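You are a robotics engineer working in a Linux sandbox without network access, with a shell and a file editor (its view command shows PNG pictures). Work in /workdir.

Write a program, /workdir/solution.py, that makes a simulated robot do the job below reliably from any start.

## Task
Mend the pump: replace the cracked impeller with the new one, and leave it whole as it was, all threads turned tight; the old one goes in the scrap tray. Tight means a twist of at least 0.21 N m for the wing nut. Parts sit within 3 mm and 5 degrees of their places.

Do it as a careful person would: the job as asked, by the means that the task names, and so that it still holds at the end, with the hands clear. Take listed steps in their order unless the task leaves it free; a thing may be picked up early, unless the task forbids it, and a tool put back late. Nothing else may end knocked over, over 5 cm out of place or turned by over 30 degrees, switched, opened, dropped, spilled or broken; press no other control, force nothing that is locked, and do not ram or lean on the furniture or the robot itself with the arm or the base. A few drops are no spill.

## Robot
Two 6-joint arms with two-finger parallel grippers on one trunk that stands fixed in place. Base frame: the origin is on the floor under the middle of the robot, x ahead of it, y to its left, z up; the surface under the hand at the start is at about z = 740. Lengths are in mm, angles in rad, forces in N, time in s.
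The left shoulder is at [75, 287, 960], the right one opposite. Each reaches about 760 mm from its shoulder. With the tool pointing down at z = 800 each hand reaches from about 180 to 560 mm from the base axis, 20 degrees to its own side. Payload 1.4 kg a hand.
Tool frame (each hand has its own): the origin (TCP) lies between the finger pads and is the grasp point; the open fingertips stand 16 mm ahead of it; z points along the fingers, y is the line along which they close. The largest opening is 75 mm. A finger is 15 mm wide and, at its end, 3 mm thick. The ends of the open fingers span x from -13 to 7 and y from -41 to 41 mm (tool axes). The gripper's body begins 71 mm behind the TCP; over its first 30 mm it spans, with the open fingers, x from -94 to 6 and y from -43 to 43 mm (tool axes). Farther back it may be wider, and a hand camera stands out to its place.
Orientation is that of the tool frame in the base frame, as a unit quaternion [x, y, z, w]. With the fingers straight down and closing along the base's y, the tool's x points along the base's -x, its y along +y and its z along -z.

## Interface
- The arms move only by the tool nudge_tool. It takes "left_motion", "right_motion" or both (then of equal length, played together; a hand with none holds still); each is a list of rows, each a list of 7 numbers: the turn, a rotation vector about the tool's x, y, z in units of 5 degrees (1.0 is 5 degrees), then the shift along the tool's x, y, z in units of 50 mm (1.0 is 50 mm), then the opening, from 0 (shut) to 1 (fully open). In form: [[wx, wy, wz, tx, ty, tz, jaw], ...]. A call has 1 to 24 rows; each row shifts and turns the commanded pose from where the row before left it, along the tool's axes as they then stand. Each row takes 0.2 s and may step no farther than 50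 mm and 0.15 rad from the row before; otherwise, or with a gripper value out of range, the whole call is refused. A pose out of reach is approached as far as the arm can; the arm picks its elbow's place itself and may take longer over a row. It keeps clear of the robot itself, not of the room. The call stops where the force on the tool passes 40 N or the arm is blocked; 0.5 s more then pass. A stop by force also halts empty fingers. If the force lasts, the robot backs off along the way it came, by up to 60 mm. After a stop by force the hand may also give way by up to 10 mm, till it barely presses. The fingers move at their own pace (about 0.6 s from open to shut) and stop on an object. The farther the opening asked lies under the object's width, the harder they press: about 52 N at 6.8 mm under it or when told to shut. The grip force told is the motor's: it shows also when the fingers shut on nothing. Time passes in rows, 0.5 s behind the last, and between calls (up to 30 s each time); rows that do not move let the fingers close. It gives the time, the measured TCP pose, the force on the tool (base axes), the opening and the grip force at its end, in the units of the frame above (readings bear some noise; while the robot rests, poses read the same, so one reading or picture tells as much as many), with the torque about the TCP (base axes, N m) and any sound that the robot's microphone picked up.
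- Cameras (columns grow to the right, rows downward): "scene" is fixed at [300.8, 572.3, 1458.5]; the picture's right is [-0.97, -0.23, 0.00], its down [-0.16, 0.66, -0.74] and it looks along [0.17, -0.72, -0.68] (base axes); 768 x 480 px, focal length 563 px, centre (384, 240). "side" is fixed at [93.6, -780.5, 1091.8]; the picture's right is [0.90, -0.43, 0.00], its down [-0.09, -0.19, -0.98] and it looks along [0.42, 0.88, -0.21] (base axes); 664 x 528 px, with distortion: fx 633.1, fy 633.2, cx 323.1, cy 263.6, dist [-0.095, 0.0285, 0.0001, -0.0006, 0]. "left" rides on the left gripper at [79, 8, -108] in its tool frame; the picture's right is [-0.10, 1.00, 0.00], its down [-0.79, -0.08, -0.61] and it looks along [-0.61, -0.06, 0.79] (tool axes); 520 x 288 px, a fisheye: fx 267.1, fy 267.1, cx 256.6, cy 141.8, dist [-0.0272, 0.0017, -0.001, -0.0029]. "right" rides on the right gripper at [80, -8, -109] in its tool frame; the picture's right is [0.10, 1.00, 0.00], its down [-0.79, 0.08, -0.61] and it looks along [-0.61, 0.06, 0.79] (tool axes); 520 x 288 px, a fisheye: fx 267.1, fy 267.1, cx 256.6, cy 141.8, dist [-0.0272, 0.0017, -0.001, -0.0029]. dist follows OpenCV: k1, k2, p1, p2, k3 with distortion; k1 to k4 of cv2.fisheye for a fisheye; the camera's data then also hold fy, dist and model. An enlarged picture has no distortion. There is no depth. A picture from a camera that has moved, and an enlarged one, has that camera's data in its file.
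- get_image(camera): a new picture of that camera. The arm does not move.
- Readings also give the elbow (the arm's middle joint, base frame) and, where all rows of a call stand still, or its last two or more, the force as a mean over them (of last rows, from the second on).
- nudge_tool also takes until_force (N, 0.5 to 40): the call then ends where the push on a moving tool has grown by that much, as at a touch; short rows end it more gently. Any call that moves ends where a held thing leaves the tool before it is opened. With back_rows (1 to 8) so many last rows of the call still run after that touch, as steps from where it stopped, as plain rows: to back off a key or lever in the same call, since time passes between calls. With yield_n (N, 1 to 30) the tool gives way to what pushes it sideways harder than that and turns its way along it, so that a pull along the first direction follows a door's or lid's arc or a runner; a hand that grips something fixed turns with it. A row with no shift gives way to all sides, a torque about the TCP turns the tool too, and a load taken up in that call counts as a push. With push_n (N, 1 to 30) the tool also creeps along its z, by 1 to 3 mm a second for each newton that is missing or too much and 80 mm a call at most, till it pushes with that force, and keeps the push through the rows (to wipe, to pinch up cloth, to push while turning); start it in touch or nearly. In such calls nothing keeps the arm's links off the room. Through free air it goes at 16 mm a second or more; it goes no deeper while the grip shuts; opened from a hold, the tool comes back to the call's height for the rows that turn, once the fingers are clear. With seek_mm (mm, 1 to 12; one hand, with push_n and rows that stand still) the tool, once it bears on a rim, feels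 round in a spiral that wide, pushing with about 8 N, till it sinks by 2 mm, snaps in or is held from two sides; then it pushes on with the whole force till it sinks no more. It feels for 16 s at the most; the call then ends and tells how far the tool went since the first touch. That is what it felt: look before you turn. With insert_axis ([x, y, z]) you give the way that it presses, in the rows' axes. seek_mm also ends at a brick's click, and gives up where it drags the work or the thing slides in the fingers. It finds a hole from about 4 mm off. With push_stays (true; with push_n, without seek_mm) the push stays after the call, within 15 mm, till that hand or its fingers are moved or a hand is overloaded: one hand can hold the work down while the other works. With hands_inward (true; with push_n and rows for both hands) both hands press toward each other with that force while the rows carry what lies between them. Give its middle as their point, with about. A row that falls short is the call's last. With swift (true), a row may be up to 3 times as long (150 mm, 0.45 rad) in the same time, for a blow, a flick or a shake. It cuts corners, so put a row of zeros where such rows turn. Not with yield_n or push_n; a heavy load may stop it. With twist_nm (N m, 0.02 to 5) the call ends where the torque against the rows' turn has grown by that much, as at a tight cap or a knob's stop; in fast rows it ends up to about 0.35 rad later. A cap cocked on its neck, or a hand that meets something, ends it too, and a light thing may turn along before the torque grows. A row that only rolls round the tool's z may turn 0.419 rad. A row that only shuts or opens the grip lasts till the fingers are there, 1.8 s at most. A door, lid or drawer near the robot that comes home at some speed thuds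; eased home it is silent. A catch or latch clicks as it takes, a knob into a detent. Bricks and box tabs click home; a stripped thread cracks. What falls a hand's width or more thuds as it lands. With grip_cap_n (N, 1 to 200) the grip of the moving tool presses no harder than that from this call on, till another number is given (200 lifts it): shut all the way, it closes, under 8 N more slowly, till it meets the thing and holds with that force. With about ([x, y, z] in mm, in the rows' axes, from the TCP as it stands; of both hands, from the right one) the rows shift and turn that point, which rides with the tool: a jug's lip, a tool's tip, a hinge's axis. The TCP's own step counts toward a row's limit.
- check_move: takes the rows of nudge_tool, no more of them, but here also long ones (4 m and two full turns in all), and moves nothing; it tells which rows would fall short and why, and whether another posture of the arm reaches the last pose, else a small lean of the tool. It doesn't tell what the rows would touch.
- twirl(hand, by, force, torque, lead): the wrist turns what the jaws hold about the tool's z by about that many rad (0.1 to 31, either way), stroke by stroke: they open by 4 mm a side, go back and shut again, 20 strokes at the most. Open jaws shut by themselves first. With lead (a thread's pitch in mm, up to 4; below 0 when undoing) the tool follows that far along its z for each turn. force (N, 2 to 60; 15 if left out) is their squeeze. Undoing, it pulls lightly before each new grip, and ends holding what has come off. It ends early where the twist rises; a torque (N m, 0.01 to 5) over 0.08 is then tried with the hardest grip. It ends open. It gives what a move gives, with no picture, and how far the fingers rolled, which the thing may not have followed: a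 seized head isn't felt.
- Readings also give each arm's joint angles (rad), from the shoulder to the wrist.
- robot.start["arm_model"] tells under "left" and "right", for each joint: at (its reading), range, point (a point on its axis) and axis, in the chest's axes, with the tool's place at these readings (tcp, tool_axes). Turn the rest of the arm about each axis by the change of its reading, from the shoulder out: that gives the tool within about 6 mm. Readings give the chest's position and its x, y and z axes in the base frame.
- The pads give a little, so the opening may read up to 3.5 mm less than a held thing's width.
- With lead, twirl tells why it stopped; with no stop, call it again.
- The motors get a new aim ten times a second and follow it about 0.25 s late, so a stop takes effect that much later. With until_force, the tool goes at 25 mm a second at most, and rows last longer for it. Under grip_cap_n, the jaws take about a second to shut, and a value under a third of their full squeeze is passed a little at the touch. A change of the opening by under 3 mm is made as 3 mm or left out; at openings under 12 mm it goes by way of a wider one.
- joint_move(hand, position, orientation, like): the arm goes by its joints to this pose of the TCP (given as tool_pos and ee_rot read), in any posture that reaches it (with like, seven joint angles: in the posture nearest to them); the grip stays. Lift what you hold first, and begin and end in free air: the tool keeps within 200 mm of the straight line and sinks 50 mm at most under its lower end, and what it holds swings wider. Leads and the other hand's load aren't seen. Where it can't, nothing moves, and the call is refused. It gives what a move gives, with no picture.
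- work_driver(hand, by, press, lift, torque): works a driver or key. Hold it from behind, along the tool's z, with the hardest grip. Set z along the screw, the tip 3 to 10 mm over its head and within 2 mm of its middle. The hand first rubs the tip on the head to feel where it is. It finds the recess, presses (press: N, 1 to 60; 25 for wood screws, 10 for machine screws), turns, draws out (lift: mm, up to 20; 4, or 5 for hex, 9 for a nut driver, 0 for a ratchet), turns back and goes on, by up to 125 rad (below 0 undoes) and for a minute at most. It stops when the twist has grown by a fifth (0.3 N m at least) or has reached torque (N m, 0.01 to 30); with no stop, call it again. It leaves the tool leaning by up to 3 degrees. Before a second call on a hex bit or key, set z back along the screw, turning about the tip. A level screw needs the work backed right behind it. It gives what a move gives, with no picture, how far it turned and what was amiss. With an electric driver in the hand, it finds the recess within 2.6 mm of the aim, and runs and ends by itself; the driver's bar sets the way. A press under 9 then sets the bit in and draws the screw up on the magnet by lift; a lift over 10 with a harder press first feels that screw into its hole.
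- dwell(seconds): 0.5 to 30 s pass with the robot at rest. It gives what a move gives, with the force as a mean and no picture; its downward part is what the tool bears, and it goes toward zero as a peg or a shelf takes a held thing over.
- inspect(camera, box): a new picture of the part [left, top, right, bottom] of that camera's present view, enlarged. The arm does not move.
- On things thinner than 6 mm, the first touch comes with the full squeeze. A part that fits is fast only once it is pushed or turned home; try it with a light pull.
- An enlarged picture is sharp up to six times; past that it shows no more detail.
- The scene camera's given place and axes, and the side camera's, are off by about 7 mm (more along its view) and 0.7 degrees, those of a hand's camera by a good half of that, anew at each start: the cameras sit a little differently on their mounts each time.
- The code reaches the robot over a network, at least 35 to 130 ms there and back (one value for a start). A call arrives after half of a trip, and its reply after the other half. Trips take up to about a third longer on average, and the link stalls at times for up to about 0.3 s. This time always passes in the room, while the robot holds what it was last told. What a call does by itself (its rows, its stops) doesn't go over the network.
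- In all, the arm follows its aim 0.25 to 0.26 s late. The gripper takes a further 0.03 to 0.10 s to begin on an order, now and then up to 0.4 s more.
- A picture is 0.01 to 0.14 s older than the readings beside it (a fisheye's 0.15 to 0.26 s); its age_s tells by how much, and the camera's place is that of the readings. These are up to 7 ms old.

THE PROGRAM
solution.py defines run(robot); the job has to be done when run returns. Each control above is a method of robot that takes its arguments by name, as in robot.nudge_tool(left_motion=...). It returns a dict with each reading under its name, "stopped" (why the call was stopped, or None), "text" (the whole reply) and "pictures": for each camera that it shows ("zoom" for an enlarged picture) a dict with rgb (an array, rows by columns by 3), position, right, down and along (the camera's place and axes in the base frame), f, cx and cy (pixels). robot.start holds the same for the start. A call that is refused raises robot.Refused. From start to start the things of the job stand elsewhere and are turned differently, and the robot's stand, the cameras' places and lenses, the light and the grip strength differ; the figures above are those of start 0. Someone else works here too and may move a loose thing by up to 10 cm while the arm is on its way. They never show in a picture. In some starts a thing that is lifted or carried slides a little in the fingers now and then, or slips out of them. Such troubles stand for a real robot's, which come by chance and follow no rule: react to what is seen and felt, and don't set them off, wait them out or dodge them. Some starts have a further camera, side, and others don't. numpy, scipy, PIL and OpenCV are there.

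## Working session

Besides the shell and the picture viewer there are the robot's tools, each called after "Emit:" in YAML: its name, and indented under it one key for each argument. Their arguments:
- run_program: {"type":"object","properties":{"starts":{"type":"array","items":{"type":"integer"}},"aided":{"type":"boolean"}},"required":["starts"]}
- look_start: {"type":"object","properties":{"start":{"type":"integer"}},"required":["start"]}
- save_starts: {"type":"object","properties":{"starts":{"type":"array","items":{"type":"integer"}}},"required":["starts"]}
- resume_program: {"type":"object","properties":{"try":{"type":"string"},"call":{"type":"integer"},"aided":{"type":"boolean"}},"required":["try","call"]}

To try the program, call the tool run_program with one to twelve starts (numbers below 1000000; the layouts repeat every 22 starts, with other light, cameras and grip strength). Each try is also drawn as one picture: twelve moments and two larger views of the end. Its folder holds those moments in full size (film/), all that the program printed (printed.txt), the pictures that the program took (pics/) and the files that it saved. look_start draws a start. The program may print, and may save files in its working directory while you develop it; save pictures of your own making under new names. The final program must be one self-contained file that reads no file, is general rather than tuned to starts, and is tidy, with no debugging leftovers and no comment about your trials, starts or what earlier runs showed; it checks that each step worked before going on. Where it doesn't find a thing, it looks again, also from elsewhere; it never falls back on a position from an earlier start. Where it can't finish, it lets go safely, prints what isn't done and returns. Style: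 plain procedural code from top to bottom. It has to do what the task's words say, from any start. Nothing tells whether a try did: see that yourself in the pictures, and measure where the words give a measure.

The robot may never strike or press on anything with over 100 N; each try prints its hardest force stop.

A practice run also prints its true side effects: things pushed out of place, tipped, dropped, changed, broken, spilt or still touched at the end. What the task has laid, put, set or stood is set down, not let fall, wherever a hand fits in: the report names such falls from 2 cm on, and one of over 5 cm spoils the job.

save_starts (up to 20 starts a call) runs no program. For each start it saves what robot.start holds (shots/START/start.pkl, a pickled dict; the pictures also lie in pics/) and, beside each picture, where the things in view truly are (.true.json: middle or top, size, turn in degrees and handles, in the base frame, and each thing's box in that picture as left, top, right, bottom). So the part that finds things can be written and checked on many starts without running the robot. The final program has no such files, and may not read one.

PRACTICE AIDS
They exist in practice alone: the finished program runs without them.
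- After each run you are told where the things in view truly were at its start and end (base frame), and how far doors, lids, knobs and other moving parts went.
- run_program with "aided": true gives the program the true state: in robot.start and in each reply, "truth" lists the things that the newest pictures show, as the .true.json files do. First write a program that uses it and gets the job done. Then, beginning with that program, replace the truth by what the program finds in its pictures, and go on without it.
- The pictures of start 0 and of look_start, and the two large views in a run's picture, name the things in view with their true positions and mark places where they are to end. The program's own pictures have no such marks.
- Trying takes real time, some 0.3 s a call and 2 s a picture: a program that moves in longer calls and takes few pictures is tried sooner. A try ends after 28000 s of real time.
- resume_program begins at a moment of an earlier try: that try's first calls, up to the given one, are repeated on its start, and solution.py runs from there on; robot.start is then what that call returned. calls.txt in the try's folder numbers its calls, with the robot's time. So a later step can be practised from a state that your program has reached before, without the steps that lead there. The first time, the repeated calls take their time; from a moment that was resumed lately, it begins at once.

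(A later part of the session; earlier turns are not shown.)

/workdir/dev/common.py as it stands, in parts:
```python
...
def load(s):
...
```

```bash
cd /workdir; cat dev/t5.py; cat dev/t6.py; cat dev/t7.py; cat dev/e2.py; cat dev/e3.py; cat dev/kin0.py; python3 -c "
import pickle;print(pickle.load(open('dev/shape.pkl','rb')))"; cat start0/pics/000_scene.true.json 2>/dev/null | head -80; ls shots/0/pics
```

```text
from common import *; from geo0 import *
import vis0
np.set_printoptions(precision=2,suppress=True,linewidth=200)
par=dict(x0=6.5,xe=-8,t0=2.2,z1=-10,t1=7.5,t2=22,xb1=-24,xb2=-45,xt=6.,tt=1.2,x1=6.5,x2=6.5,y1=0.,y2=0.)
def fmodel(p,gap,light=False):
    globals().update(p);g=gap/2
    solid=(lambda n,V,**k:dict(V=np.vstack(V))) if light else vis0.solid
    S=[]
    for s in(-1,1):
        A=[[xt,0,16],[xt,tt,16],[xe,0,16],[xe,tt,16],[x0,t0,14],[x0,0,14]];B=[[x1,y1,z1],[x1,t1,z1],[xb1,y1,z1],[xb1,2,z1]];C=[[x2,y2,-35],[x2,t2,-35],[xb2,y2,-35],[xb2,4,-35]]
        S+=[solid('f',[(np.array(A+B)+[0,g,0])*[1,s,1]]),solid('f',[(np.array(B+C)+[0,g,0])*[1,s,1]])]
    return S
def fmeasure(p,G,T,S,reach):
    P,D,I=contour(S,T[:3,3],p['f'],4);Q=apply(inv(T),P);uv=project(p,Q)
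    d=project(p,Q+.1*D@T[:3,:3])-uv;d/=np.linalg.norm(d,axis=1)[:,None];nr=d[:,::-1]*[1,-1]
    side=[hidden(S,T[:3,3],T[:3,3]+400*ray(p,uv+k*nr)@T[:3,:3].T,0) for k in(-1.5,1.5)]
    ok=(side[0]!=side[1])&(P[:,2]>-33)&(uv>4).all(1)&(uv<515).all(1)
    nr=nr*np.where(side[0],1,-1)[:,None]
    P,I,Q,uv,nr=P[ok],I[ok],Q[ok],uv[ok],nr[ok]
    s=np.arange(-reach,reach+.01,.5,dtype=np.float32);X=(uv[:,0,None]+nr[:,0,None]*s).astype(np.float32);Y=(uv[:,1,None]+nr[:,1,None]*s).astype(np.float32)
    m=cv2.remap(G[0][...,0].copy(),X,Y,cv2.INTER_CUBIC)*nr[:,0,None]+cv2.remap(G[1][...,0].copy(),X,Y,cv2.INTER_CUBIC)*nr[:,1,None]
    j=m[:,1:-1].argmax(1);i=np.arange(len(j));l,c,r=m[i,j],m[i,j+1],m[i,j+2]
    off=s[j+1]+.5*np.clip(.5*(l-r)/np.minimum(l-2*c+r,-1e-6),-.5,.5)
    g=np.stack([((project(p,Q+.01*e)-uv)*nr).sum(1)/.01 for e in np.eye(3)],1)@T[:3,:3].T
    return P,g,off,np.clip(c/.3,0,1),I
cams=[]
for s in (0,22,1,2,3,4,5,6,8,14):
    P=pics(f'006_start{s}');cams+=[P[:3],P[4:7]]
M0=[inv(tool_of(c[0]))@cam_frame(c[0]) for c in cams];Ts=list(M0);Gs=[[features(p,1.) for p in c] for c in cams];keys=list(par);n=len(keys)
for it,reach in enumerate((40,30,20,12,10,8,6,5,4,4,3,3,3,3)):
    data=[]
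    for c,T,G in zip(cams,Ts,Gs):
        Js=[];Jp=[];o=[];w=[]
        for p,Gi in zip(c,G):
            gap=p['state'][p['cam']+'_finger_gap'];S=fmodel(par,gap);L0=np.vstack([s['V'] for s in S])
            dV=np.array([(np.vstack([s['V'] for s in fmodel({**par,k:par[k]+.01},gap,True)])-L0)/.01 for k in keys]);offs=np.cumsum([0]+[len(s['V']) for s in S])
            P,g,off,ww,I=fmeasure(p,Gi,T,S,reach);ia=offs[I[:,0].astype(int)]+I[:,1].astype(int);ib=offs[I[:,0].astype(int)]+I[:,2].astype(int);t=I[:,3,None]
            Js.append(np.einsum('knj,nj->nk',dV[:,ia]*(1-t)+dV[:,ib]*t,g));Jp.append(posejac(P,g,T));o.append(off);w.append(ww)
        data.append((np.vstack(Js),np.vstack(Jp),np.concatenate(o),np.concatenate(w)))
    xs=np.zeros(n);xp=np.zeros((len(cams),6));cur=np.array([np.r_[T[:3,3]-M[:3,3],Rot.from_matrix(T[:3,:3]@M[:3,:3].T).as_rotvec()] for T,M in zip(Ts,M0)]);Pr=np.diag([2.5**-2]*3+[.005**-2]*3)*5
    for k in range(5):
        A=np.eye(n)*(20 if it>2 else 1e6);b=np.zeros(n);keep=[]
        for i,(Js,Jp,o,w) in enumerate(data):
            W=w/(1+((o-Js@xs-Jp@xp[i])/max(reach*.6*.75**k,.7))**2)**2
            App=np.linalg.inv(Jp.T@(Jp*W[:,None])+Pr);Aps=Jp.T@(Js*W[:,None]);bp=Jp.T@(W*o)-Pr@cur[i]
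            A+=Js.T@(Js*W[:,None])-Aps.T@App@Aps;b+=Js.T@(W*o)-Aps.T@App@bp;keep.append((App,Aps,bp))
        xs=np.linalg.solve(A,b)
        for i,(App,Aps,bp) in enumerate(keep): xp[i]=App@(bp-Aps@xs)
    for j,k in enumerate(keys): par[k]+=xs[j]
    Ts=[bump(T,x) for T,x in zip(Ts,xp)]
print(np.mean([(w*(abs(o)<.7)).mean() for _,_,o,w in data]),np.abs(xs).max())
print({k:round(float(v),2) for k,v in par.items()});cur[:,3:]*=57.3;print(cur[:6],cur.mean(0),cur.std(0))
ims=[]
for i in(0,19):
    for p in cams[i][:2]: ims.append(draw(p,Ts[i],fmodel(par,p['state'][p['cam']+'_finger_gap']),1.8,gap=3)[380:])
sheet(ims,2,'../v/a.png');pickle.dump(Ts,open('mounts.pkl','wb'))
from common import *; from geo0 import *
from kin0 import J as JI
np.set_printoptions(precision=2,suppress=True,linewidth=200)
views=pickle.load(open('views.pkl','rb'));par,cal,Ts=pickle.load(open('shape.pkl','rb'));Ms=pickle.load(open('mounts.pkl','rb'))
def screws(m,q):
    R=np.eye(3);t=np.zeros(3);out=[]
    for k,j in enumerate(JI):
        a=np.array(m['axis'][j]);p=np.array(m['point'][j]);out.append((R@a,R@p+t+[0,0,960]))
        Rj=turn(a/np.linalg.norm(a)*(q[k]-m['at'][j]));t=t+R@(p-Rj@p);R=R@Rj
    return out
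for run,s,mi in(('005_start0',0,0),('005_start22',22,2)):
  for h,k in(('right',0),('left',1)):
    m=load(s)[0]['arm_model'][h];rowsJ=[];Y=[];info=[]
    for v,T in zip(views,Ts):
        p=v[2][0]
        if v[0]!=run or p['cam']!=h: continue
        tool=tool_of(p);true=frame(p=[455,-50,0])@T@inv(Ms[mi+k]);q=np.array(p['state'][h+'_joint angles'])[JI]
        y=np.r_[true[:3,3]-tool[:3,3],Rot.from_matrix(true[:3,:3]@tool[:3,:3].T).as_rotvec()*57.3];Y.append(y)
        Jq=np.array([np.r_[np.cross(a,tool[:3,3]-c)/57.3,a] for a,c in screws(m,q)]).T
        Jb=np.array([np.r_[e,0,0,0] for e in np.eye(3)]+[np.r_[np.cross(e,tool[:3,3]-[455,-50,850])/57.3,e] for e in np.eye(3)]).T
        Jt=np.array([np.r_[e,0,0,0] for e in tool[:3,:3].T]+[np.r_[0,0,0,e] for e in tool[:3,:3].T]).T
        rowsJ.append(np.c_[Jq,Jb,Jt]);info.append((v[1],q,inv(tool)@cam_frame(p)))
    Y=np.array(Y);A=np.array(rowsJ);W=np.array([1,1,1,4,4,4.])
    print(run,h)
    for name,pr in(('joints',[3]*6+[1e-3]*12),('base+tool',[1e-3]*6+[10]*3+[3]*3+[2]*3+[.3]*3),('all',[2]*6+[10]*3+[3]*3+[2]*3+[.3]*3)):
        B=(A*W[None,:,None]).reshape(-1,18);x=np.linalg.solve(B.T@B+np.diag(np.array(pr,float)**-2),B.T@(Y*W).ravel());r=Y-A@x
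        print(' ',name,x,'rms',np.sqrt((r**2).mean(0)))
    if s==0 and h=='right':
        for i,y,e in zip(info,Y,r): print(i[0],i[1],y,e,i[2][:3,3])
from common import *; from geo0 import *
from kin0 import J as JI, fk, ik
import sys
np.set_printoptions(precision=2,suppress=True,linewidth=200)
def screws(m,q):
    R=np.eye(3);t=np.zeros(3);out=[]
    for k,j in enumerate(JI):
        a=np.array(m['axis'][j]);p=np.array(m['point'][j]);out.append((R@a,R@p+t+[0,0,960]))
        Rj=turn(a/np.linalg.norm(a)*(q[k]-m['at'][j]));t=t+R@(p-Rj@p);R=R@Rj
    return out
for run,s in(('005_start0',0),('005_start22',22)):
    d=load(s)[0];L=pickle.load(open(f'../runs/{run}/log.pkl','rb'));h='right';m=d['arm_model'][h]
    q0=np.array(m['at'])[JI];p,R=fk(m,q0);X=[];Y=[]
    for e in L:
        if e[0]!='move' or e[1]!=h: continue
        for r in e[2]: p=p+R@np.array(r[3:6])*50;R=R@turn(np.radians(np.array(r[:3])*5))
        st=e[4];pm=np.array(st[h+'_tool_pos']);q=ik(m,pm,Rot.from_quat(st[h+'_ee_rot']).as_matrix())[0];qc,err=ik(m,p,R)
        tau=-np.array([np.cross(a,pm-c)/1000@st[h+'_contact_force']+a@st[h+'_wrist_torque'] for a,c in screws(m,q)])
        if s==0: print('dq',np.round(np.degrees(q-q0)),'lag mrad',np.round(1000*(qc-q),1),'tau',tau,round(err,1))
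        q0=q;X.append(qc-q);Y.append(tau)
    X=np.array(X);Y=np.array(Y);print('kp',(X*Y).sum(0)/(X*X).sum(0),'mean abs lag',abs(X).mean(0)*1000)
def run(robot):
    init(robot)
    try:
        for h,sg in (('right',-1),('left',1)):
            go(h,[330,sg*250,900],DOWN,1)
        for h,sg in (('right',-1),('left',1)):
            for j in (1,.5,.2,0):
                nud(h,[[0,0,0,0,0,0,j]]*4)
                snap(h,[170,20,350,200] if j>.6 else [200,50,320,170])
    finally: save()
def run(robot):
    h='right';m=robot.start['arm_model'][h];out=open('log.txt','w')
    q0=np.array(m['at'])[JOINTS];A={'q':q0}
    def play(qs,**k):
        r=robot.nudge_tool(right_motion=torows([forward(m,q)[0] for q in [A['q']]+list(qs)],1),**k);A['q']=qs[-1];return rep(r)
    def rep(r):
        q=np.array(r[h+'_joint angles'])[JOINTS];print(r['time'],'cmd',1000*(A['q']-qb),'q',1000*(q-qb),'lag',1000*(A['q']-q),r[h+'_contact_force'],r[h+'_wrist_torque'],r['stopped'] or '',file=out);return q
    qb=inverse(m,frame(ori(25,15),[440,-190,900]),q0)
    play(np.linspace(q0,qb,11)[1:])
    D=np.array([2,6,6,4,3,3])/1000
    for s in [1]*7+[-1]*10+[1]*8:
        play([A['q']+s*D*[1,1,-1,1,1,1]])
    print('jointmove',file=out)
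    for k in range(2):
        T=forward(m,qb+k*.1)[0];r=robot.joint_move(hand=h,position=T[:3,3].tolist(),orientation=Rot.from_matrix(T[:3,:3]).as_quat().tolist());A['q']=qb+k*.1;rep(r)
        for s in (1,-1,1): play(np.linspace(A['q'],A['q']+s*8*D,4)[1:])
    print('touch',file=out)
    q1=inverse(m,frame(ori(25,15),[380,-200,800]),qb);play(np.linspace(A['q'],q1,8)[1:]);qb=q1
    for kw in ({'until_force':4},{'until_force':8},{'push_n':5}):
        print(kw,file=out)
        T=forward(m,A['q'])[0];Ts=[frame(p=[0,0,-5*i*('push_n' not in kw)])@T for i in range(15)]
        r=robot.nudge_tool(right_motion=torows(Ts,1),**kw);q=rep(r);print(r[h+'_tool_pos'],[l for l in r['text'].split('\n') if not l.startswith(('left','right','chest','time'))],file=out)
        A['q']=q;play([q]*3)
        play(np.linspace(q,q1,6)[1:])
        for s in (1,-1,1,-1): play(np.linspace(A['q'],A['q']+s*8*D*[1,-1,-1,1,1,1],4)[1:])
import sys; sys.path.insert(0,'/workdir/dev')
from common import *
from scipy.spatial.transform import Rotation as Rot
from scipy.optimize import least_squares
np.set_printoptions(precision=2,suppress=True,linewidth=200)
J=[0,1,3,4,5,6]
def fk(m,q):
    R=np.eye(3);t=np.zeros(3)
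    for k,j in enumerate(J):
        a=np.array(m['axis'][j]);p=np.array(m['point'][j])
        Rj=Rot.from_rotvec(a/np.linalg.norm(a)*(q[k]-m['at'][j])).as_matrix()
        t=t+R@(p-Rj@p);R=R@Rj
    return R@np.array(m['tcp'])+t+[0,0,960],R@np.array(m['tool_axes']).T
def ik(m,p,R):
    lo=np.array(m['range'])[J,0];hi=np.array(m['range'])[J,1]
    def f(q):
        a,b=fk(m,q);return np.r_[a-p,300*Rot.from_matrix(b@R.T).as_rotvec()]
    q0=np.array(m['at'])[J]
    r=least_squares(f,q0,bounds=(lo,hi));return r.x,np.linalg.norm(r.fun)
DOWN=np.diag([-1.,1,-1])
if __name__=='__main__':
    d,T=load(0);m=d['arm_model']['right']
    print(fk(m,np.array([0.457, 0.621,1.197, 1.319, 1.564, 0.454])))
    print(fk(m,np.array([0,0,np.pi/2,np.pi/2,np.pi/2,0])))
    # reach vs radius, height, for roll rel. to radial
    for z in (775,800,850,900,950,1000):
        o=[]
        for roll in (0,90,-90,115):
            best=0;lo=999
            for r in range(150,700,10):
                q,e=ik(m,np.array([60+r,-300,z]),Rot.from_euler('z',roll,degrees=True).as_matrix()@DOWN)
                if e<0.5: best=r;lo=min(lo,r)
            o.append((roll,lo,best))
        print(z,o)
({'px': 65, 'py': 85, 'pz': np.float64(761.0599804730159), 'pb': np.float64(0.023761226255770693), 'fr': np.float64(39.80418120830628), 'fz': np.float64(767.2439441054908), 'nr': np.float64(21.033830869585465), 'hz': np.float64(794.2218214131915), 'hr': np.float64(37.817089670862735), 'cz': 836, 'cb': np.float64(0.09622714826779631), 'kr': np.float64(15.366830801513975), 'kz': 855, 'kb': np.float64(2.175898235190039), 'bz': np.float64(815.0373313620764), 'br1': np.float64(12.764308911189863), 'bx1': np.float64(47.22563967023103), 'br2': np.float64(9.791939188454993), 'bx2': np.float64(67.38278300070054), 'bxl': np.float64(53.21566409210618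), 'br3': np.float64(10.903097078137689), 'br4': np.float64(9.156737446955518), 'er': np.float64(9.864698792413018), 'ez': np.float64(822.6286499194733), 'wx': np.float64(167.44538466872527), 'wy': np.float64(391.97255282018057), 'wz': np.float64(755.0261223734275), 'ox': 175, 'oy': 400, 'nutr': np.float64(7.613444589021595), 'nutz': np.float64(846.0831309106619), 'tx': 50, 'ty': 60, 'tz': 777, 'boltr': np.float64(33.12215966740186), 'boltz': np.float64(772.4080609403012), 'boltn': np.float64(4.605015323428127), 'cr': 38, 'lx': np.float64(14.870092955271991), 'ly': np.float64(33.97242661631084), 'lx2': np.float64(8.85757459289282), 'ly2': np.float64(61.90416780339151), 'lx3': np.float64(3.9864016758616425), 'ly3': np.float64(67.05435450979999)}, {('005_start0', 'left'): array([-0.41044667, -0.46111775, -0.01378512,  0.20274808,  0.53516704]), ('005_start0', 'right'): array([ 0.10150817,  0.05667005, -0.11425854,  0.1172898 ,  0.02453555]), ('005_start22', 'left'): array([-0.57487655, -0.18972773,  0.23179694, -0.2359444 ,  0.80307339]), ('005_start22', 'right'): array([-0.01597621, -0.05419115, -0.13191583, -0.04205679,  0.19535083])}, [array([[-1.43168022e-01,  7.91335868e-01,  5.94382420e-01,
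        -1.74699405e+02],
       [ 9.89342984e-01,  1.30525797e-01,  6.45250132e-02,
        -7.34255059e+01],
       [-2.65212816e-02,  5.97285995e-01, -8.01589709e-01,
         1.07685548e+03],
       [ 0.00000000e+00,  0.00000000e+00,  0.00000000e+00,
         1.00000000e+00]]), array([[-1.40895508e-01,  7.81073669e-01,  6.08335746e-01,
        -1.06884098e+02],
       [ 9.89638811e-01,  1.28264784e-01,  6.45226216e-02,
        -1.95991560e+01],
       [-2.76311323e-02,  6.11123612e-01, -7.91052749e-01,
         1.04440133e+03],
       [ 0.00000000e+00,  0.00000000e+00,  0.00000000e+00,
         1.00000000e+00]]), array([[-5.96078105e-01,  4.99978976e-01,  6.28261026e-01,
        -1.18053399e+02],
       [ 8.00454237e-01,  4.31387556e-01,  4.16146356e-01,
        -7.31789876e+01],
       [-6.29595596e-02,  7.50949932e-01, -6.57350967e-01,
         1.01272648e+03],
       [ 0.00000000e+00,  0.00000000e+00,  0.00000000e+00,
         1.00000000e+00]]), array([[-6.13536684e-01,  4.54769445e-01,  6.45567572e-01,
        -8.57237160e+01],
       [ 7.86696491e-01,  4.22841369e-01,  4.49793073e-01,
        -1.18172413e+02],
       [-6.84205295e-02,  7.83830294e-01, -6.17194217e-01,
         9.88889847e+02],
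       [ 0.00000000e+00,  0.00000000e+00,  0.00000000e+00,
         1.00000000e+00]]), array([[-9.76576857e-01,  1.08121476e-01,  1.86030610e-01,
        -2.51997936e+01],
       [ 2.12203722e-01,  6.27001563e-01,  7.49558950e-01,
        -1.60470686e+02],
       [-3.55980635e-02,  7.71478312e-01, -6.35258996e-01,
         9.81604141e+02],
       [ 0.00000000e+00,  0.00000000e+00,  0.00000000e+00,
         1.00000000e+00]]), array([[-8.36990825e-01, -3.50668223e-01, -4.20093033e-01,
         6.05798395e+01],
       [-5.47126681e-01,  5.22331714e-01,  6.54081016e-01,
        -1.46730885e+02],
       [-9.93751369e-03,  7.77303916e-01, -6.29046793e-01,
         9.82030482e+02],
       [ 0.00000000e+00,  0.00000000e+00,  0.00000000e+00,
         1.00000000e+00]]), array([[ 1.18367873e-01,  6.34241241e-01,  7.64020350e-01,
        -1.04103943e+02],
       [ 9.91192405e-01, -2.94533476e-02, -1.29112803e-01,
        -4.35418278e+01],
       [-5.93857073e-02,  7.72573976e-01, -6.32141431e-01,
         9.75963381e+02],
       [ 0.00000000e+00,  0.00000000e+00,  0.00000000e+00,
         1.00000000e+00]]), array([[ 7.88104360e-01,  3.96016029e-01,  4.71235421e-01,
        -6.34438558e+01],
       [ 6.13925714e-01, -4.50269081e-01, -6.48346336e-01,
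         2.57988357e+01],
       [-4.45728015e-02,  8.00268117e-01, -5.97983450e-01,
         9.83540926e+02],
       [ 0.00000000e+00,  0.00000000e+00,  0.00000000e+00,
< truncated lines 232-252 >
...   [ 0.00000000e+00,  0.00000000e+00,  0.00000000e+00,
         1.00000000e+00]]), array([[-5.89319242e-01,  4.78858574e-01,  6.50689862e-01,
        -8.13742318e+01],
       [ 8.04754370e-01,  4.18948085e-01,  4.20538829e-01,
        -6.78667854e+01],
       [-7.12266478e-02,  7.71477134e-01, -6.32257698e-01,
         9.82028001e+02],
       [ 0.00000000e+00,  0.00000000e+00,  0.00000000e+00,
         1.00000000e+00]]), array([[-6.16495981e-01,  3.50507268e-01,  7.05037134e-01,
        -9.47137812e+01],
       [ 7.83777716e-01,  3.58494325e-01,  5.07123566e-01,
        -1.26706448e+01],
       [-7.50013158e-02,  8.65232035e-01, -4.95730096e-01,
         9.57626144e+02],
       [ 0.00000000e+00,  0.00000000e+00,  0.00000000e+00,
         1.00000000e+00]]), array([[-9.89920093e-01, -1.27986771e-01, -6.06431931e-02,
         9.01990647e+00],
       [-1.15311454e-01,  4.79753497e-01,  8.69792993e-01,
        -5.91070041e+01],
       [-8.22282127e-02,  8.68018415e-01, -4.89675967e-01,
         9.70803996e+02],
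       [ 0.00000000e+00,  0.00000000e+00,  0.00000000e+00,
         1.00000000e+00]]), array([[-6.07737971e-01,  3.05631934e-01,  7.32969085e-01,
        -1.72975459e+02],
       [ 7.90424797e-01,  3.21946412e-01,  5.21132563e-01,
        -7.91913679e+01],
       [-7.67020138e-02,  8.96068987e-01, -4.37238118e-01,
         9.56939462e+02],
       [ 0.00000000e+00,  0.00000000e+00,  0.00000000e+00,
         1.00000000e+00]]), array([[-9.17869166e-01,  1.34045146e-01,  3.73561363e-01,
        -1.01208123e+02],
       [ 3.90966022e-01,  4.67307803e-01,  7.92949548e-01,
        -2.18583916e+02],
       [-6.82771021e-02,  8.73873741e-01, -4.81334521e-01,
         9.32981165e+02],
       [ 0.00000000e+00,  0.00000000e+00,  0.00000000e+00,
         1.00000000e+00]]), array([[-4.69518806e-01,  5.33468479e-01,  7.03536404e-01,
        -1.46521996e+02],
       [ 8.81571615e-01,  3.27313984e-01,  3.40142682e-01,
        -2.01519721e+02],
       [-4.88219038e-02,  7.79921110e-01, -6.23970740e-01,
         8.93420166e+02],
       [ 0.00000000e+00,  0.00000000e+00,  0.00000000e+00,
         1.00000000e+00]]), array([[-1.27349871e-01,  6.20540677e-01,  7.73764356e-01,
        -5.82025544e+01],
       [ 9.90749672e-01,  1.16452203e-01,  6.96704544e-02,
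        -2.26862035e+02],
       [-4.68732128e-02,  7.75479305e-01, -6.29630645e-01,
         9.46603849e+02],
       [ 0.00000000e+00,  0.00000000e+00,  0.00000000e+00,
         1.00000000e+00]]), array([[-7.89120568e-01,  3.31954617e-01,  5.16812211e-01,
        -1.68214629e+02],
       [ 6.09053521e-01,  5.31958299e-01,  5.88280696e-01,
         2.50228456e+01],
       [-7.96400517e-02,  7.78990694e-01, -6.21957363e-01,
         9.42868508e+02],
       [ 0.00000000e+00,  0.00000000e+00,  0.00000000e+00,
         1.00000000e+00]]), array([[ 1.07800342e-01,  7.87605388e-01,  6.06676882e-01,
        -1.83524583e+02],
       [ 9.93910458e-01, -9.93909506e-02, -4.75756365e-02,
         1.61227315e+02],
       [ 2.28273643e-02,  6.08111167e-01, -7.93523610e-01,
         1.05032549e+03],
       [ 0.00000000e+00,  0.00000000e+00,  0.00000000e+00,
         1.00000000e+00]]), array([[ 5.69448275e-01,  4.95007151e-01,  6.56274777e-01,
        -1.34537204e+02],
       [ 8.21008010e-01, -3.82227091e-01, -4.24085248e-01,
         1.43246826e+02],
       [ 4.09207681e-02,  7.80301462e-01, -6.24063394e-01,
         1.02268237e+03],
       [ 0.00000000e+00,  0.00000000e+00,  0.00000000e+00,
         1.00000000e+00]]), array([[ 6.50815419e-01,  4.39655194e-01,  6.18985137e-01,
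        -8.94341276e+01],
       [ 7.57202030e-01, -4.35498082e-01, -4.86812599e-01,
         1.28677413e+02],
       [ 5.55371525e-02,  7.85521948e-01, -6.16336672e-01,
         9.81996341e+02],
       [ 0.00000000e+00,  0.00000000e+00,  0.00000000e+00,
         1.00000000e+00]]), array([[ 9.63394436e-01, -1.79447239e-01, -1.99172911e-01,
         2.72043031e+01],
       [-2.67804426e-01, -6.10014658e-01, -7.45763304e-01,
         1.69427072e+02],
       [ 1.23267700e-02,  7.71803605e-01, -6.35741493e-01,
         9.82271578e+02],
       [ 0.00000000e+00,  0.00000000e+00,  0.00000000e+00,
         1.00000000e+00]]), array([[-5.48311786e-01,  5.19706232e-01,  6.55179073e-01,
        -9.20044960e+01],
       [ 8.35057046e-01,  2.98004725e-01,  4.62463959e-01,
        -1.06161290e+01],
       [ 4.50989422e-02,  8.00686340e-01, -5.97383855e-01,
         9.76572402e+02],
       [ 0.00000000e+00,  0.00000000e+00,  0.00000000e+00,
         1.00000000e+00]]), array([[ 3.47709802e-01,  5.49036086e-01,  7.60037676e-01,
        -1.28488001e+02],
       [ 9.36654742e-01, -2.39837169e-01, -2.55256786e-01,
         2.81534773e+02],
       [ 4.21400979e-02,  8.00648180e-01, -5.97650988e-01,
         9.28738272e+02],
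       [ 0.00000000e+00,  0.00000000e+00,  0.00000000e+00,
         1.00000000e+00]]), array([[ 3.57996732e-01,  7.35660165e-01,  5.75015183e-01,
        -1.02942938e+02],
       [ 9.33574716e-01, -2.92982028e-01, -2.06397142e-01,
         2.74109207e+02],
       [ 1.66309589e-02,  6.10709139e-01, -7.91680339e-01,
         9.49655540e+02],
       [ 0.00000000e+00,  0.00000000e+00,  0.00000000e+00,
         1.00000000e+00]]), array([[ 3.59134507e-01,  5.36885098e-01,  7.63398190e-01,
        -2.08706032e+02],
       [ 9.32461064e-01, -2.40794563e-01, -2.69322006e-01,
         2.50817055e+02],
       [ 3.92271625e-02,  8.08561914e-01, -5.87102087e-01,
         8.89743564e+02],
       [ 0.00000000e+00,  0.00000000e+00,  0.00000000e+00,
         1.00000000e+00]]), array([[-1.41116400e-01,  7.91104341e-01,  5.95180715e-01,
        -1.70943383e+02],
       [ 9.89389667e-01,  1.33683637e-01,  5.68926408e-02,
        -7.64974624e+01],
       [-3.45579074e-02,  5.96894134e-01, -8.01575413e-01,
         1.06869179e+03],
       [ 0.00000000e+00,  0.00000000e+00,  0.00000000e+00,
         1.00000000e+00]]), array([[-1.32716501e-01,  7.76763284e-01,  6.15650170e-01,
        -1.03162792e+02],
       [ 9.90855862e-01,  1.19213060e-01,  6.31894493e-02,
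        -2.30013084e+01],
       [-2.43102966e-02,  6.18406863e-01, -7.85481993e-01,
         1.03752874e+03],
       [ 0.00000000e+00,  0.00000000e+00,  0.00000000e+00,
         1.00000000e+00]]), array([[-5.98460802e-01,  4.96353227e-01,  6.28870529e-01,
        -1.12292232e+02],
       [ 7.98218318e-01,  4.36533105e-01,  4.15073926e-01,
        -7.15867790e+01],
       [-6.84995221e-02,  7.50381451e-01, -6.57446191e-01,
         1.00643113e+03],
       [ 0.00000000e+00,  0.00000000e+00,  0.00000000e+00,
         1.00000000e+00]]), array([[-6.15026216e-01,  4.54486157e-01,  6.44348575e-01,
        -7.99798926e+01],
       [ 7.85360945e-01,  4.26001010e-01,  4.49145105e-01,
        -1.18753830e+02],
       [-7.03629112e-02,  7.82282221e-01, -6.18937467e-01,
         9.79594181e+02],
       [ 0.00000000e+00,  0.00000000e+00,  0.00000000e+00,
         1.00000000e+00]]), array([[-9.75777279e-01,  9.82656036e-02,  1.95454786e-01,
        -1.89802369e+01],
       [ 2.13349042e-01,  6.25041648e-01,  7.50869579e-01,
        -1.55137594e+02],
       [-4.83827290e-02,  7.74381566e-01, -6.30866310e-01,
         9.77975432e+02],
       [ 0.00000000e+00,  0.00000000e+00,  0.00000000e+00,
         1.00000000e+00]]), array([[-8.39504480e-01, -3.52061811e-01, -4.13865570e-01,
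         5.88778900e+01],
       [-5.42993691e-01,  5.15905111e-01,  6.62570575e-01,
        -1.41202206e+02],
       [-1.97504335e-02,  7.80957360e-01, -6.24271994e-01,
         9.75841419e+02],
       [ 0.00000000e+00,  0.00000000e+00,  0.00000000e+00,
         1.00000000e+00]]), array([[ 1.10602614e-01,  6.26705569e-01,  7.71367093e-01,
        -1.03440701e+02],
       [ 9.91693055e-01, -1.83113375e-02, -1.27316848e-01,
        -4.86620991e+01],
       [-6.56654145e-02,  7.79040965e-01, -6.23524842e-01,
         9.67224697e+02],
       [ 0.00000000e+00,  0.00000000e+00,  0.00000000e+00,
         1.00000000e+00]]), array([[ 7.97412414e-01,  3.90225450e-01,  4.60279850e-01,
        -6.05727978e+01],
       [ 6.00793198e-01, -4.42116352e-01, -6.66018517e-01,
         2.25058637e+01],
       [-5.64001274e-02,  8.07624436e-01, -5.86993863e-01,
         9.75703869e+02],
       [ 0.00000000e+00,  0.00000000e+00,  0.00000000e+00,
         1.00000000e+00]]), array([[-5.95990011e-01,  6.30673943e-01,  4.97037507e-01,
        -5.35907326e+01],
       [ 8.01842226e-01,  5.00533478e-01,  3.26366790e-01,
        -1.08629161e+02],
       [-4.29528821e-02,  5.93057008e-01, -8.04013952e-01,
         9.98494724e+02],
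       [ 0.00000000e+00,  0.00000000e+00,  0.00000000e+00,
         1.00000000e+00]]), array([[-8.37495395e-01, -4.07871691e-01, -3.63651134e-01,
         4.85109327e+01],
       [-5.43177722e-01,  6.94036115e-01,  4.72516490e-01,
        -1.17267539e+02],
       [ 5.96609200e-02,  5.93257579e-01, -8.02798866e-01,
         9.87586479e+02],
       [ 0.00000000e+00,  0.00000000e+00,  0.00000000e+00,
         1.00000000e+00]]), array([[ 7.83459518e-01,  5.01288319e-01,  3.67288994e-01,
        -5.01558609e+01],
       [ 6.20500808e-01, -5.98491349e-01, -5.06741406e-01,
         3.33642571e+00],
       [-3.42042625e-02,  6.24914495e-01, -7.79943551e-01,
         9.95264147e+02],
       [ 0.00000000e+00,  0.00000000e+00,  0.00000000e+00,
         1.00000000e+00]]), array([[-5.89902814e-01,  4.70056820e-01,  6.56552554e-01,
        -7.54441512e+01],
       [ 8.03625566e-01,  4.21056753e-01,  4.20591440e-01,
        -6.67214856e+01],
       [-7.87440120e-02,  7.75730492e-01, -6.26132242e-01,
         9.75114500e+02],
       [ 0.00000000e+00,  0.00000000e+00,  0.00000000e+00,
         1.00000000e+00]]), array([[-6.07760322e-01,  3.54388991e-01,  7.10658732e-01,
        -9.06501408e+01],
       [ 7.90541920e-01,  3.54862465e-01,  4.99115321e-01,
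        -1.33685296e+01],
       [-7.53051345e-02,  8.65148007e-01, -4.95830680e-01,
         9.49648374e+02],
       [ 0.00000000e+00,  0.00000000e+00,  0.00000000e+00,
         1.00000000e+00]]), array([[-9.90122699e-01, -1.25299657e-01, -6.29049872e-02,
         1.45432757e+01],
       [-1.15576433e-01,  4.75456277e-01,  8.72114337e-01,
        -5.22154038e+01],
       [-7.93670565e-02,  8.70770535e-01, -4.85241739e-01,
         9.65175755e+02],
       [ 0.00000000e+00,  0.00000000e+00,  0.00000000e+00,
         1.00000000e+00]]), array([[-6.06845864e-01,  2.97308819e-01,  7.37119776e-01,
        -1.64466704e+02],
       [ 7.90110279e-01,  3.26455823e-01,  5.18798942e-01,
        -7.75632540e+01],
       [-8.63935421e-02,  8.97236904e-01, -4.33015120e-01,
         9.50184485e+02],
       [ 0.00000000e+00,  0.00000000e+00,  0.00000000e+00,
         1.00000000e+00]]), array([[-9.19790828e-01,  1.25393828e-01,  3.71834938e-01,
        -9.44428880e+01],
       [ 3.85843038e-01,  4.61616455e-01,  7.98771180e-01,
        -2.15084230e+02],
       [-7.14841501e-02,  8.78172327e-01, -4.72972917e-01,
         9.28311601e+02],
       [ 0.00000000e+00,  0.00000000e+00,  0.00000000e+00,
         1.00000000e+00]]), array([[-4.67846364e-01,  5.30870918e-01,  7.06608695e-01,
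        -1.41457123e+02],
       [ 8.82150426e-01,  3.29459340e-01,  3.36551883e-01,
        -2.01058949e+02],
       [-5.41332274e-02,  7.80789736e-01, -6.22444360e-01,
         8.89276369e+02],
       [ 0.00000000e+00,  0.00000000e+00,  0.00000000e+00,
         1.00000000e+00]]), array([[-1.30604474e-01,  6.10514305e-01,  7.81162438e-01,
        -5.22211544e+01],
       [ 9.89869317e-01,  1.24554457e-01,  6.81536655e-02,
        -2.31218879e+02],
       [-5.56884755e-02,  7.82149903e-01, -6.20596748e-01,
         9.38937169e+02],
       [ 0.00000000e+00,  0.00000000e+00,  0.00000000e+00,
         1.00000000e+00]]), array([[-7.85415399e-01,  3.29747248e-01,  5.23821920e-01,
        -1.62011094e+02],
       [ 6.12914346e-01,  5.32406278e-01,  5.83848918e-01,
         2.57559532e+01],
       [-8.63635050e-02,  7.79621900e-01, -6.20266908e-01,
         9.37527344e+02],
       [ 0.00000000e+00,  0.00000000e+00,  0.00000000e+00,
         1.00000000e+00]]), array([[ 1.09923885e-01,  7.83954271e-01,  6.11009362e-01,
        -1.76823620e+02],
       [ 9.93787088e-01, -9.74703272e-02, -5.37285676e-02,
         1.64819082e+02],
       [ 1.74345424e-02,  6.13119267e-01, -7.89797949e-01,
         1.04529014e+03],
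       [ 0.00000000e+00,  0.00000000e+00,  0.00000000e+00,
         1.00000000e+00]]), array([[ 5.80481626e-01,  4.88005598e-01,  6.51837110e-01,
        -1.24964925e+02],
       [ 8.13182449e-01, -3.88848165e-01, -4.33048969e-01,
         1.44999598e+02],
       [ 4.21353431e-02,  7.81439467e-01, -6.22556802e-01,
         1.01908457e+03],
       [ 0.00000000e+00,  0.00000000e+00,  0.00000000e+00,
         1.00000000e+00]]), array([[ 6.47647473e-01,  4.38825313e-01,  6.22884496e-01,
        -8.39778894e+01],
       [ 7.59396089e-01, -4.38503407e-01, -4.80658237e-01,
         1.28012527e+02],
       [ 6.22119723e-02,  7.84313143e-01, -6.17237850e-01,
         9.77697071e+02],
       [ 0.00000000e+00,  0.00000000e+00,  0.00000000e+00,
         1.00000000e+00]]), array([[ 9.60789185e-01, -1.88470149e-01, -2.03379311e-01,
         3.02950289e+01],
       [-2.76726593e-01, -6.05441974e-01, -7.46232141e-01,
         1.59784514e+02],
       [ 1.75081112e-02,  7.73252235e-01, -6.33856803e-01,
         9.79158793e+02],
       [ 0.00000000e+00,  0.00000000e+00,  0.00000000e+00,
         1.00000000e+00]]), array([[-5.44161831e-01,  5.27172679e-01,  6.52669034e-01,
        -9.18569094e+01],
       [ 8.37776309e-01,  2.99771865e-01,  4.56363544e-01,
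        -3.92123586e+00],
       [ 4.49305786e-02,  7.95126276e-01, -6.04777189e-01,
         9.74120859e+02],
       [ 0.00000000e+00,  0.00000000e+00,  0.00000000e+00,
         1.00000000e+00]]), array([[ 3.60568850e-01,  5.34603872e-01,  7.64322448e-01,
        -1.18556732e+02],
       [ 9.31364864e-01, -2.50720797e-01, -2.64004871e-01,
         2.85848131e+02],
       [ 5.04935066e-02,  8.07055005e-01, -5.88313372e-01,
         9.25300981e+02],
       [ 0.00000000e+00,  0.00000000e+00,  0.00000000e+00,
         1.00000000e+00]]), array([[ 3.58932474e-01,  7.36534915e-01,  5.73309513e-01,
        -9.50486682e+01],
       [ 9.33239452e-01, -2.93218011e-01, -2.07574861e-01,
         2.75199231e+02],
       [ 1.52185423e-02,  6.09540414e-01, -7.92608907e-01,
         9.48411214e+02],
       [ 0.00000000e+00,  0.00000000e+00,  0.00000000e+00,
         1.00000000e+00]]), array([[ 3.60617328e-01,  5.39143930e-01,  7.61103781e-01,
        -2.04786930e+02],
       [ 9.31868449e-01, -2.42996864e-01, -2.69395096e-01,
         2.52881435e+02],
       [ 3.97031016e-02,  8.06397139e-01, -5.90040098e-01,
         8.90148366e+02],
       [ 0.00000000e+00,  0.00000000e+00,  0.00000000e+00,
         1.00000000e+00]])])
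000_left.json
000_left.png
000_left.true.json
000_right.json
000_right.png
000_right.true.json
000_scene.json
000_scene.png
000_scene.true.json
000_side.json
000_side.png
000_side.true.json
```

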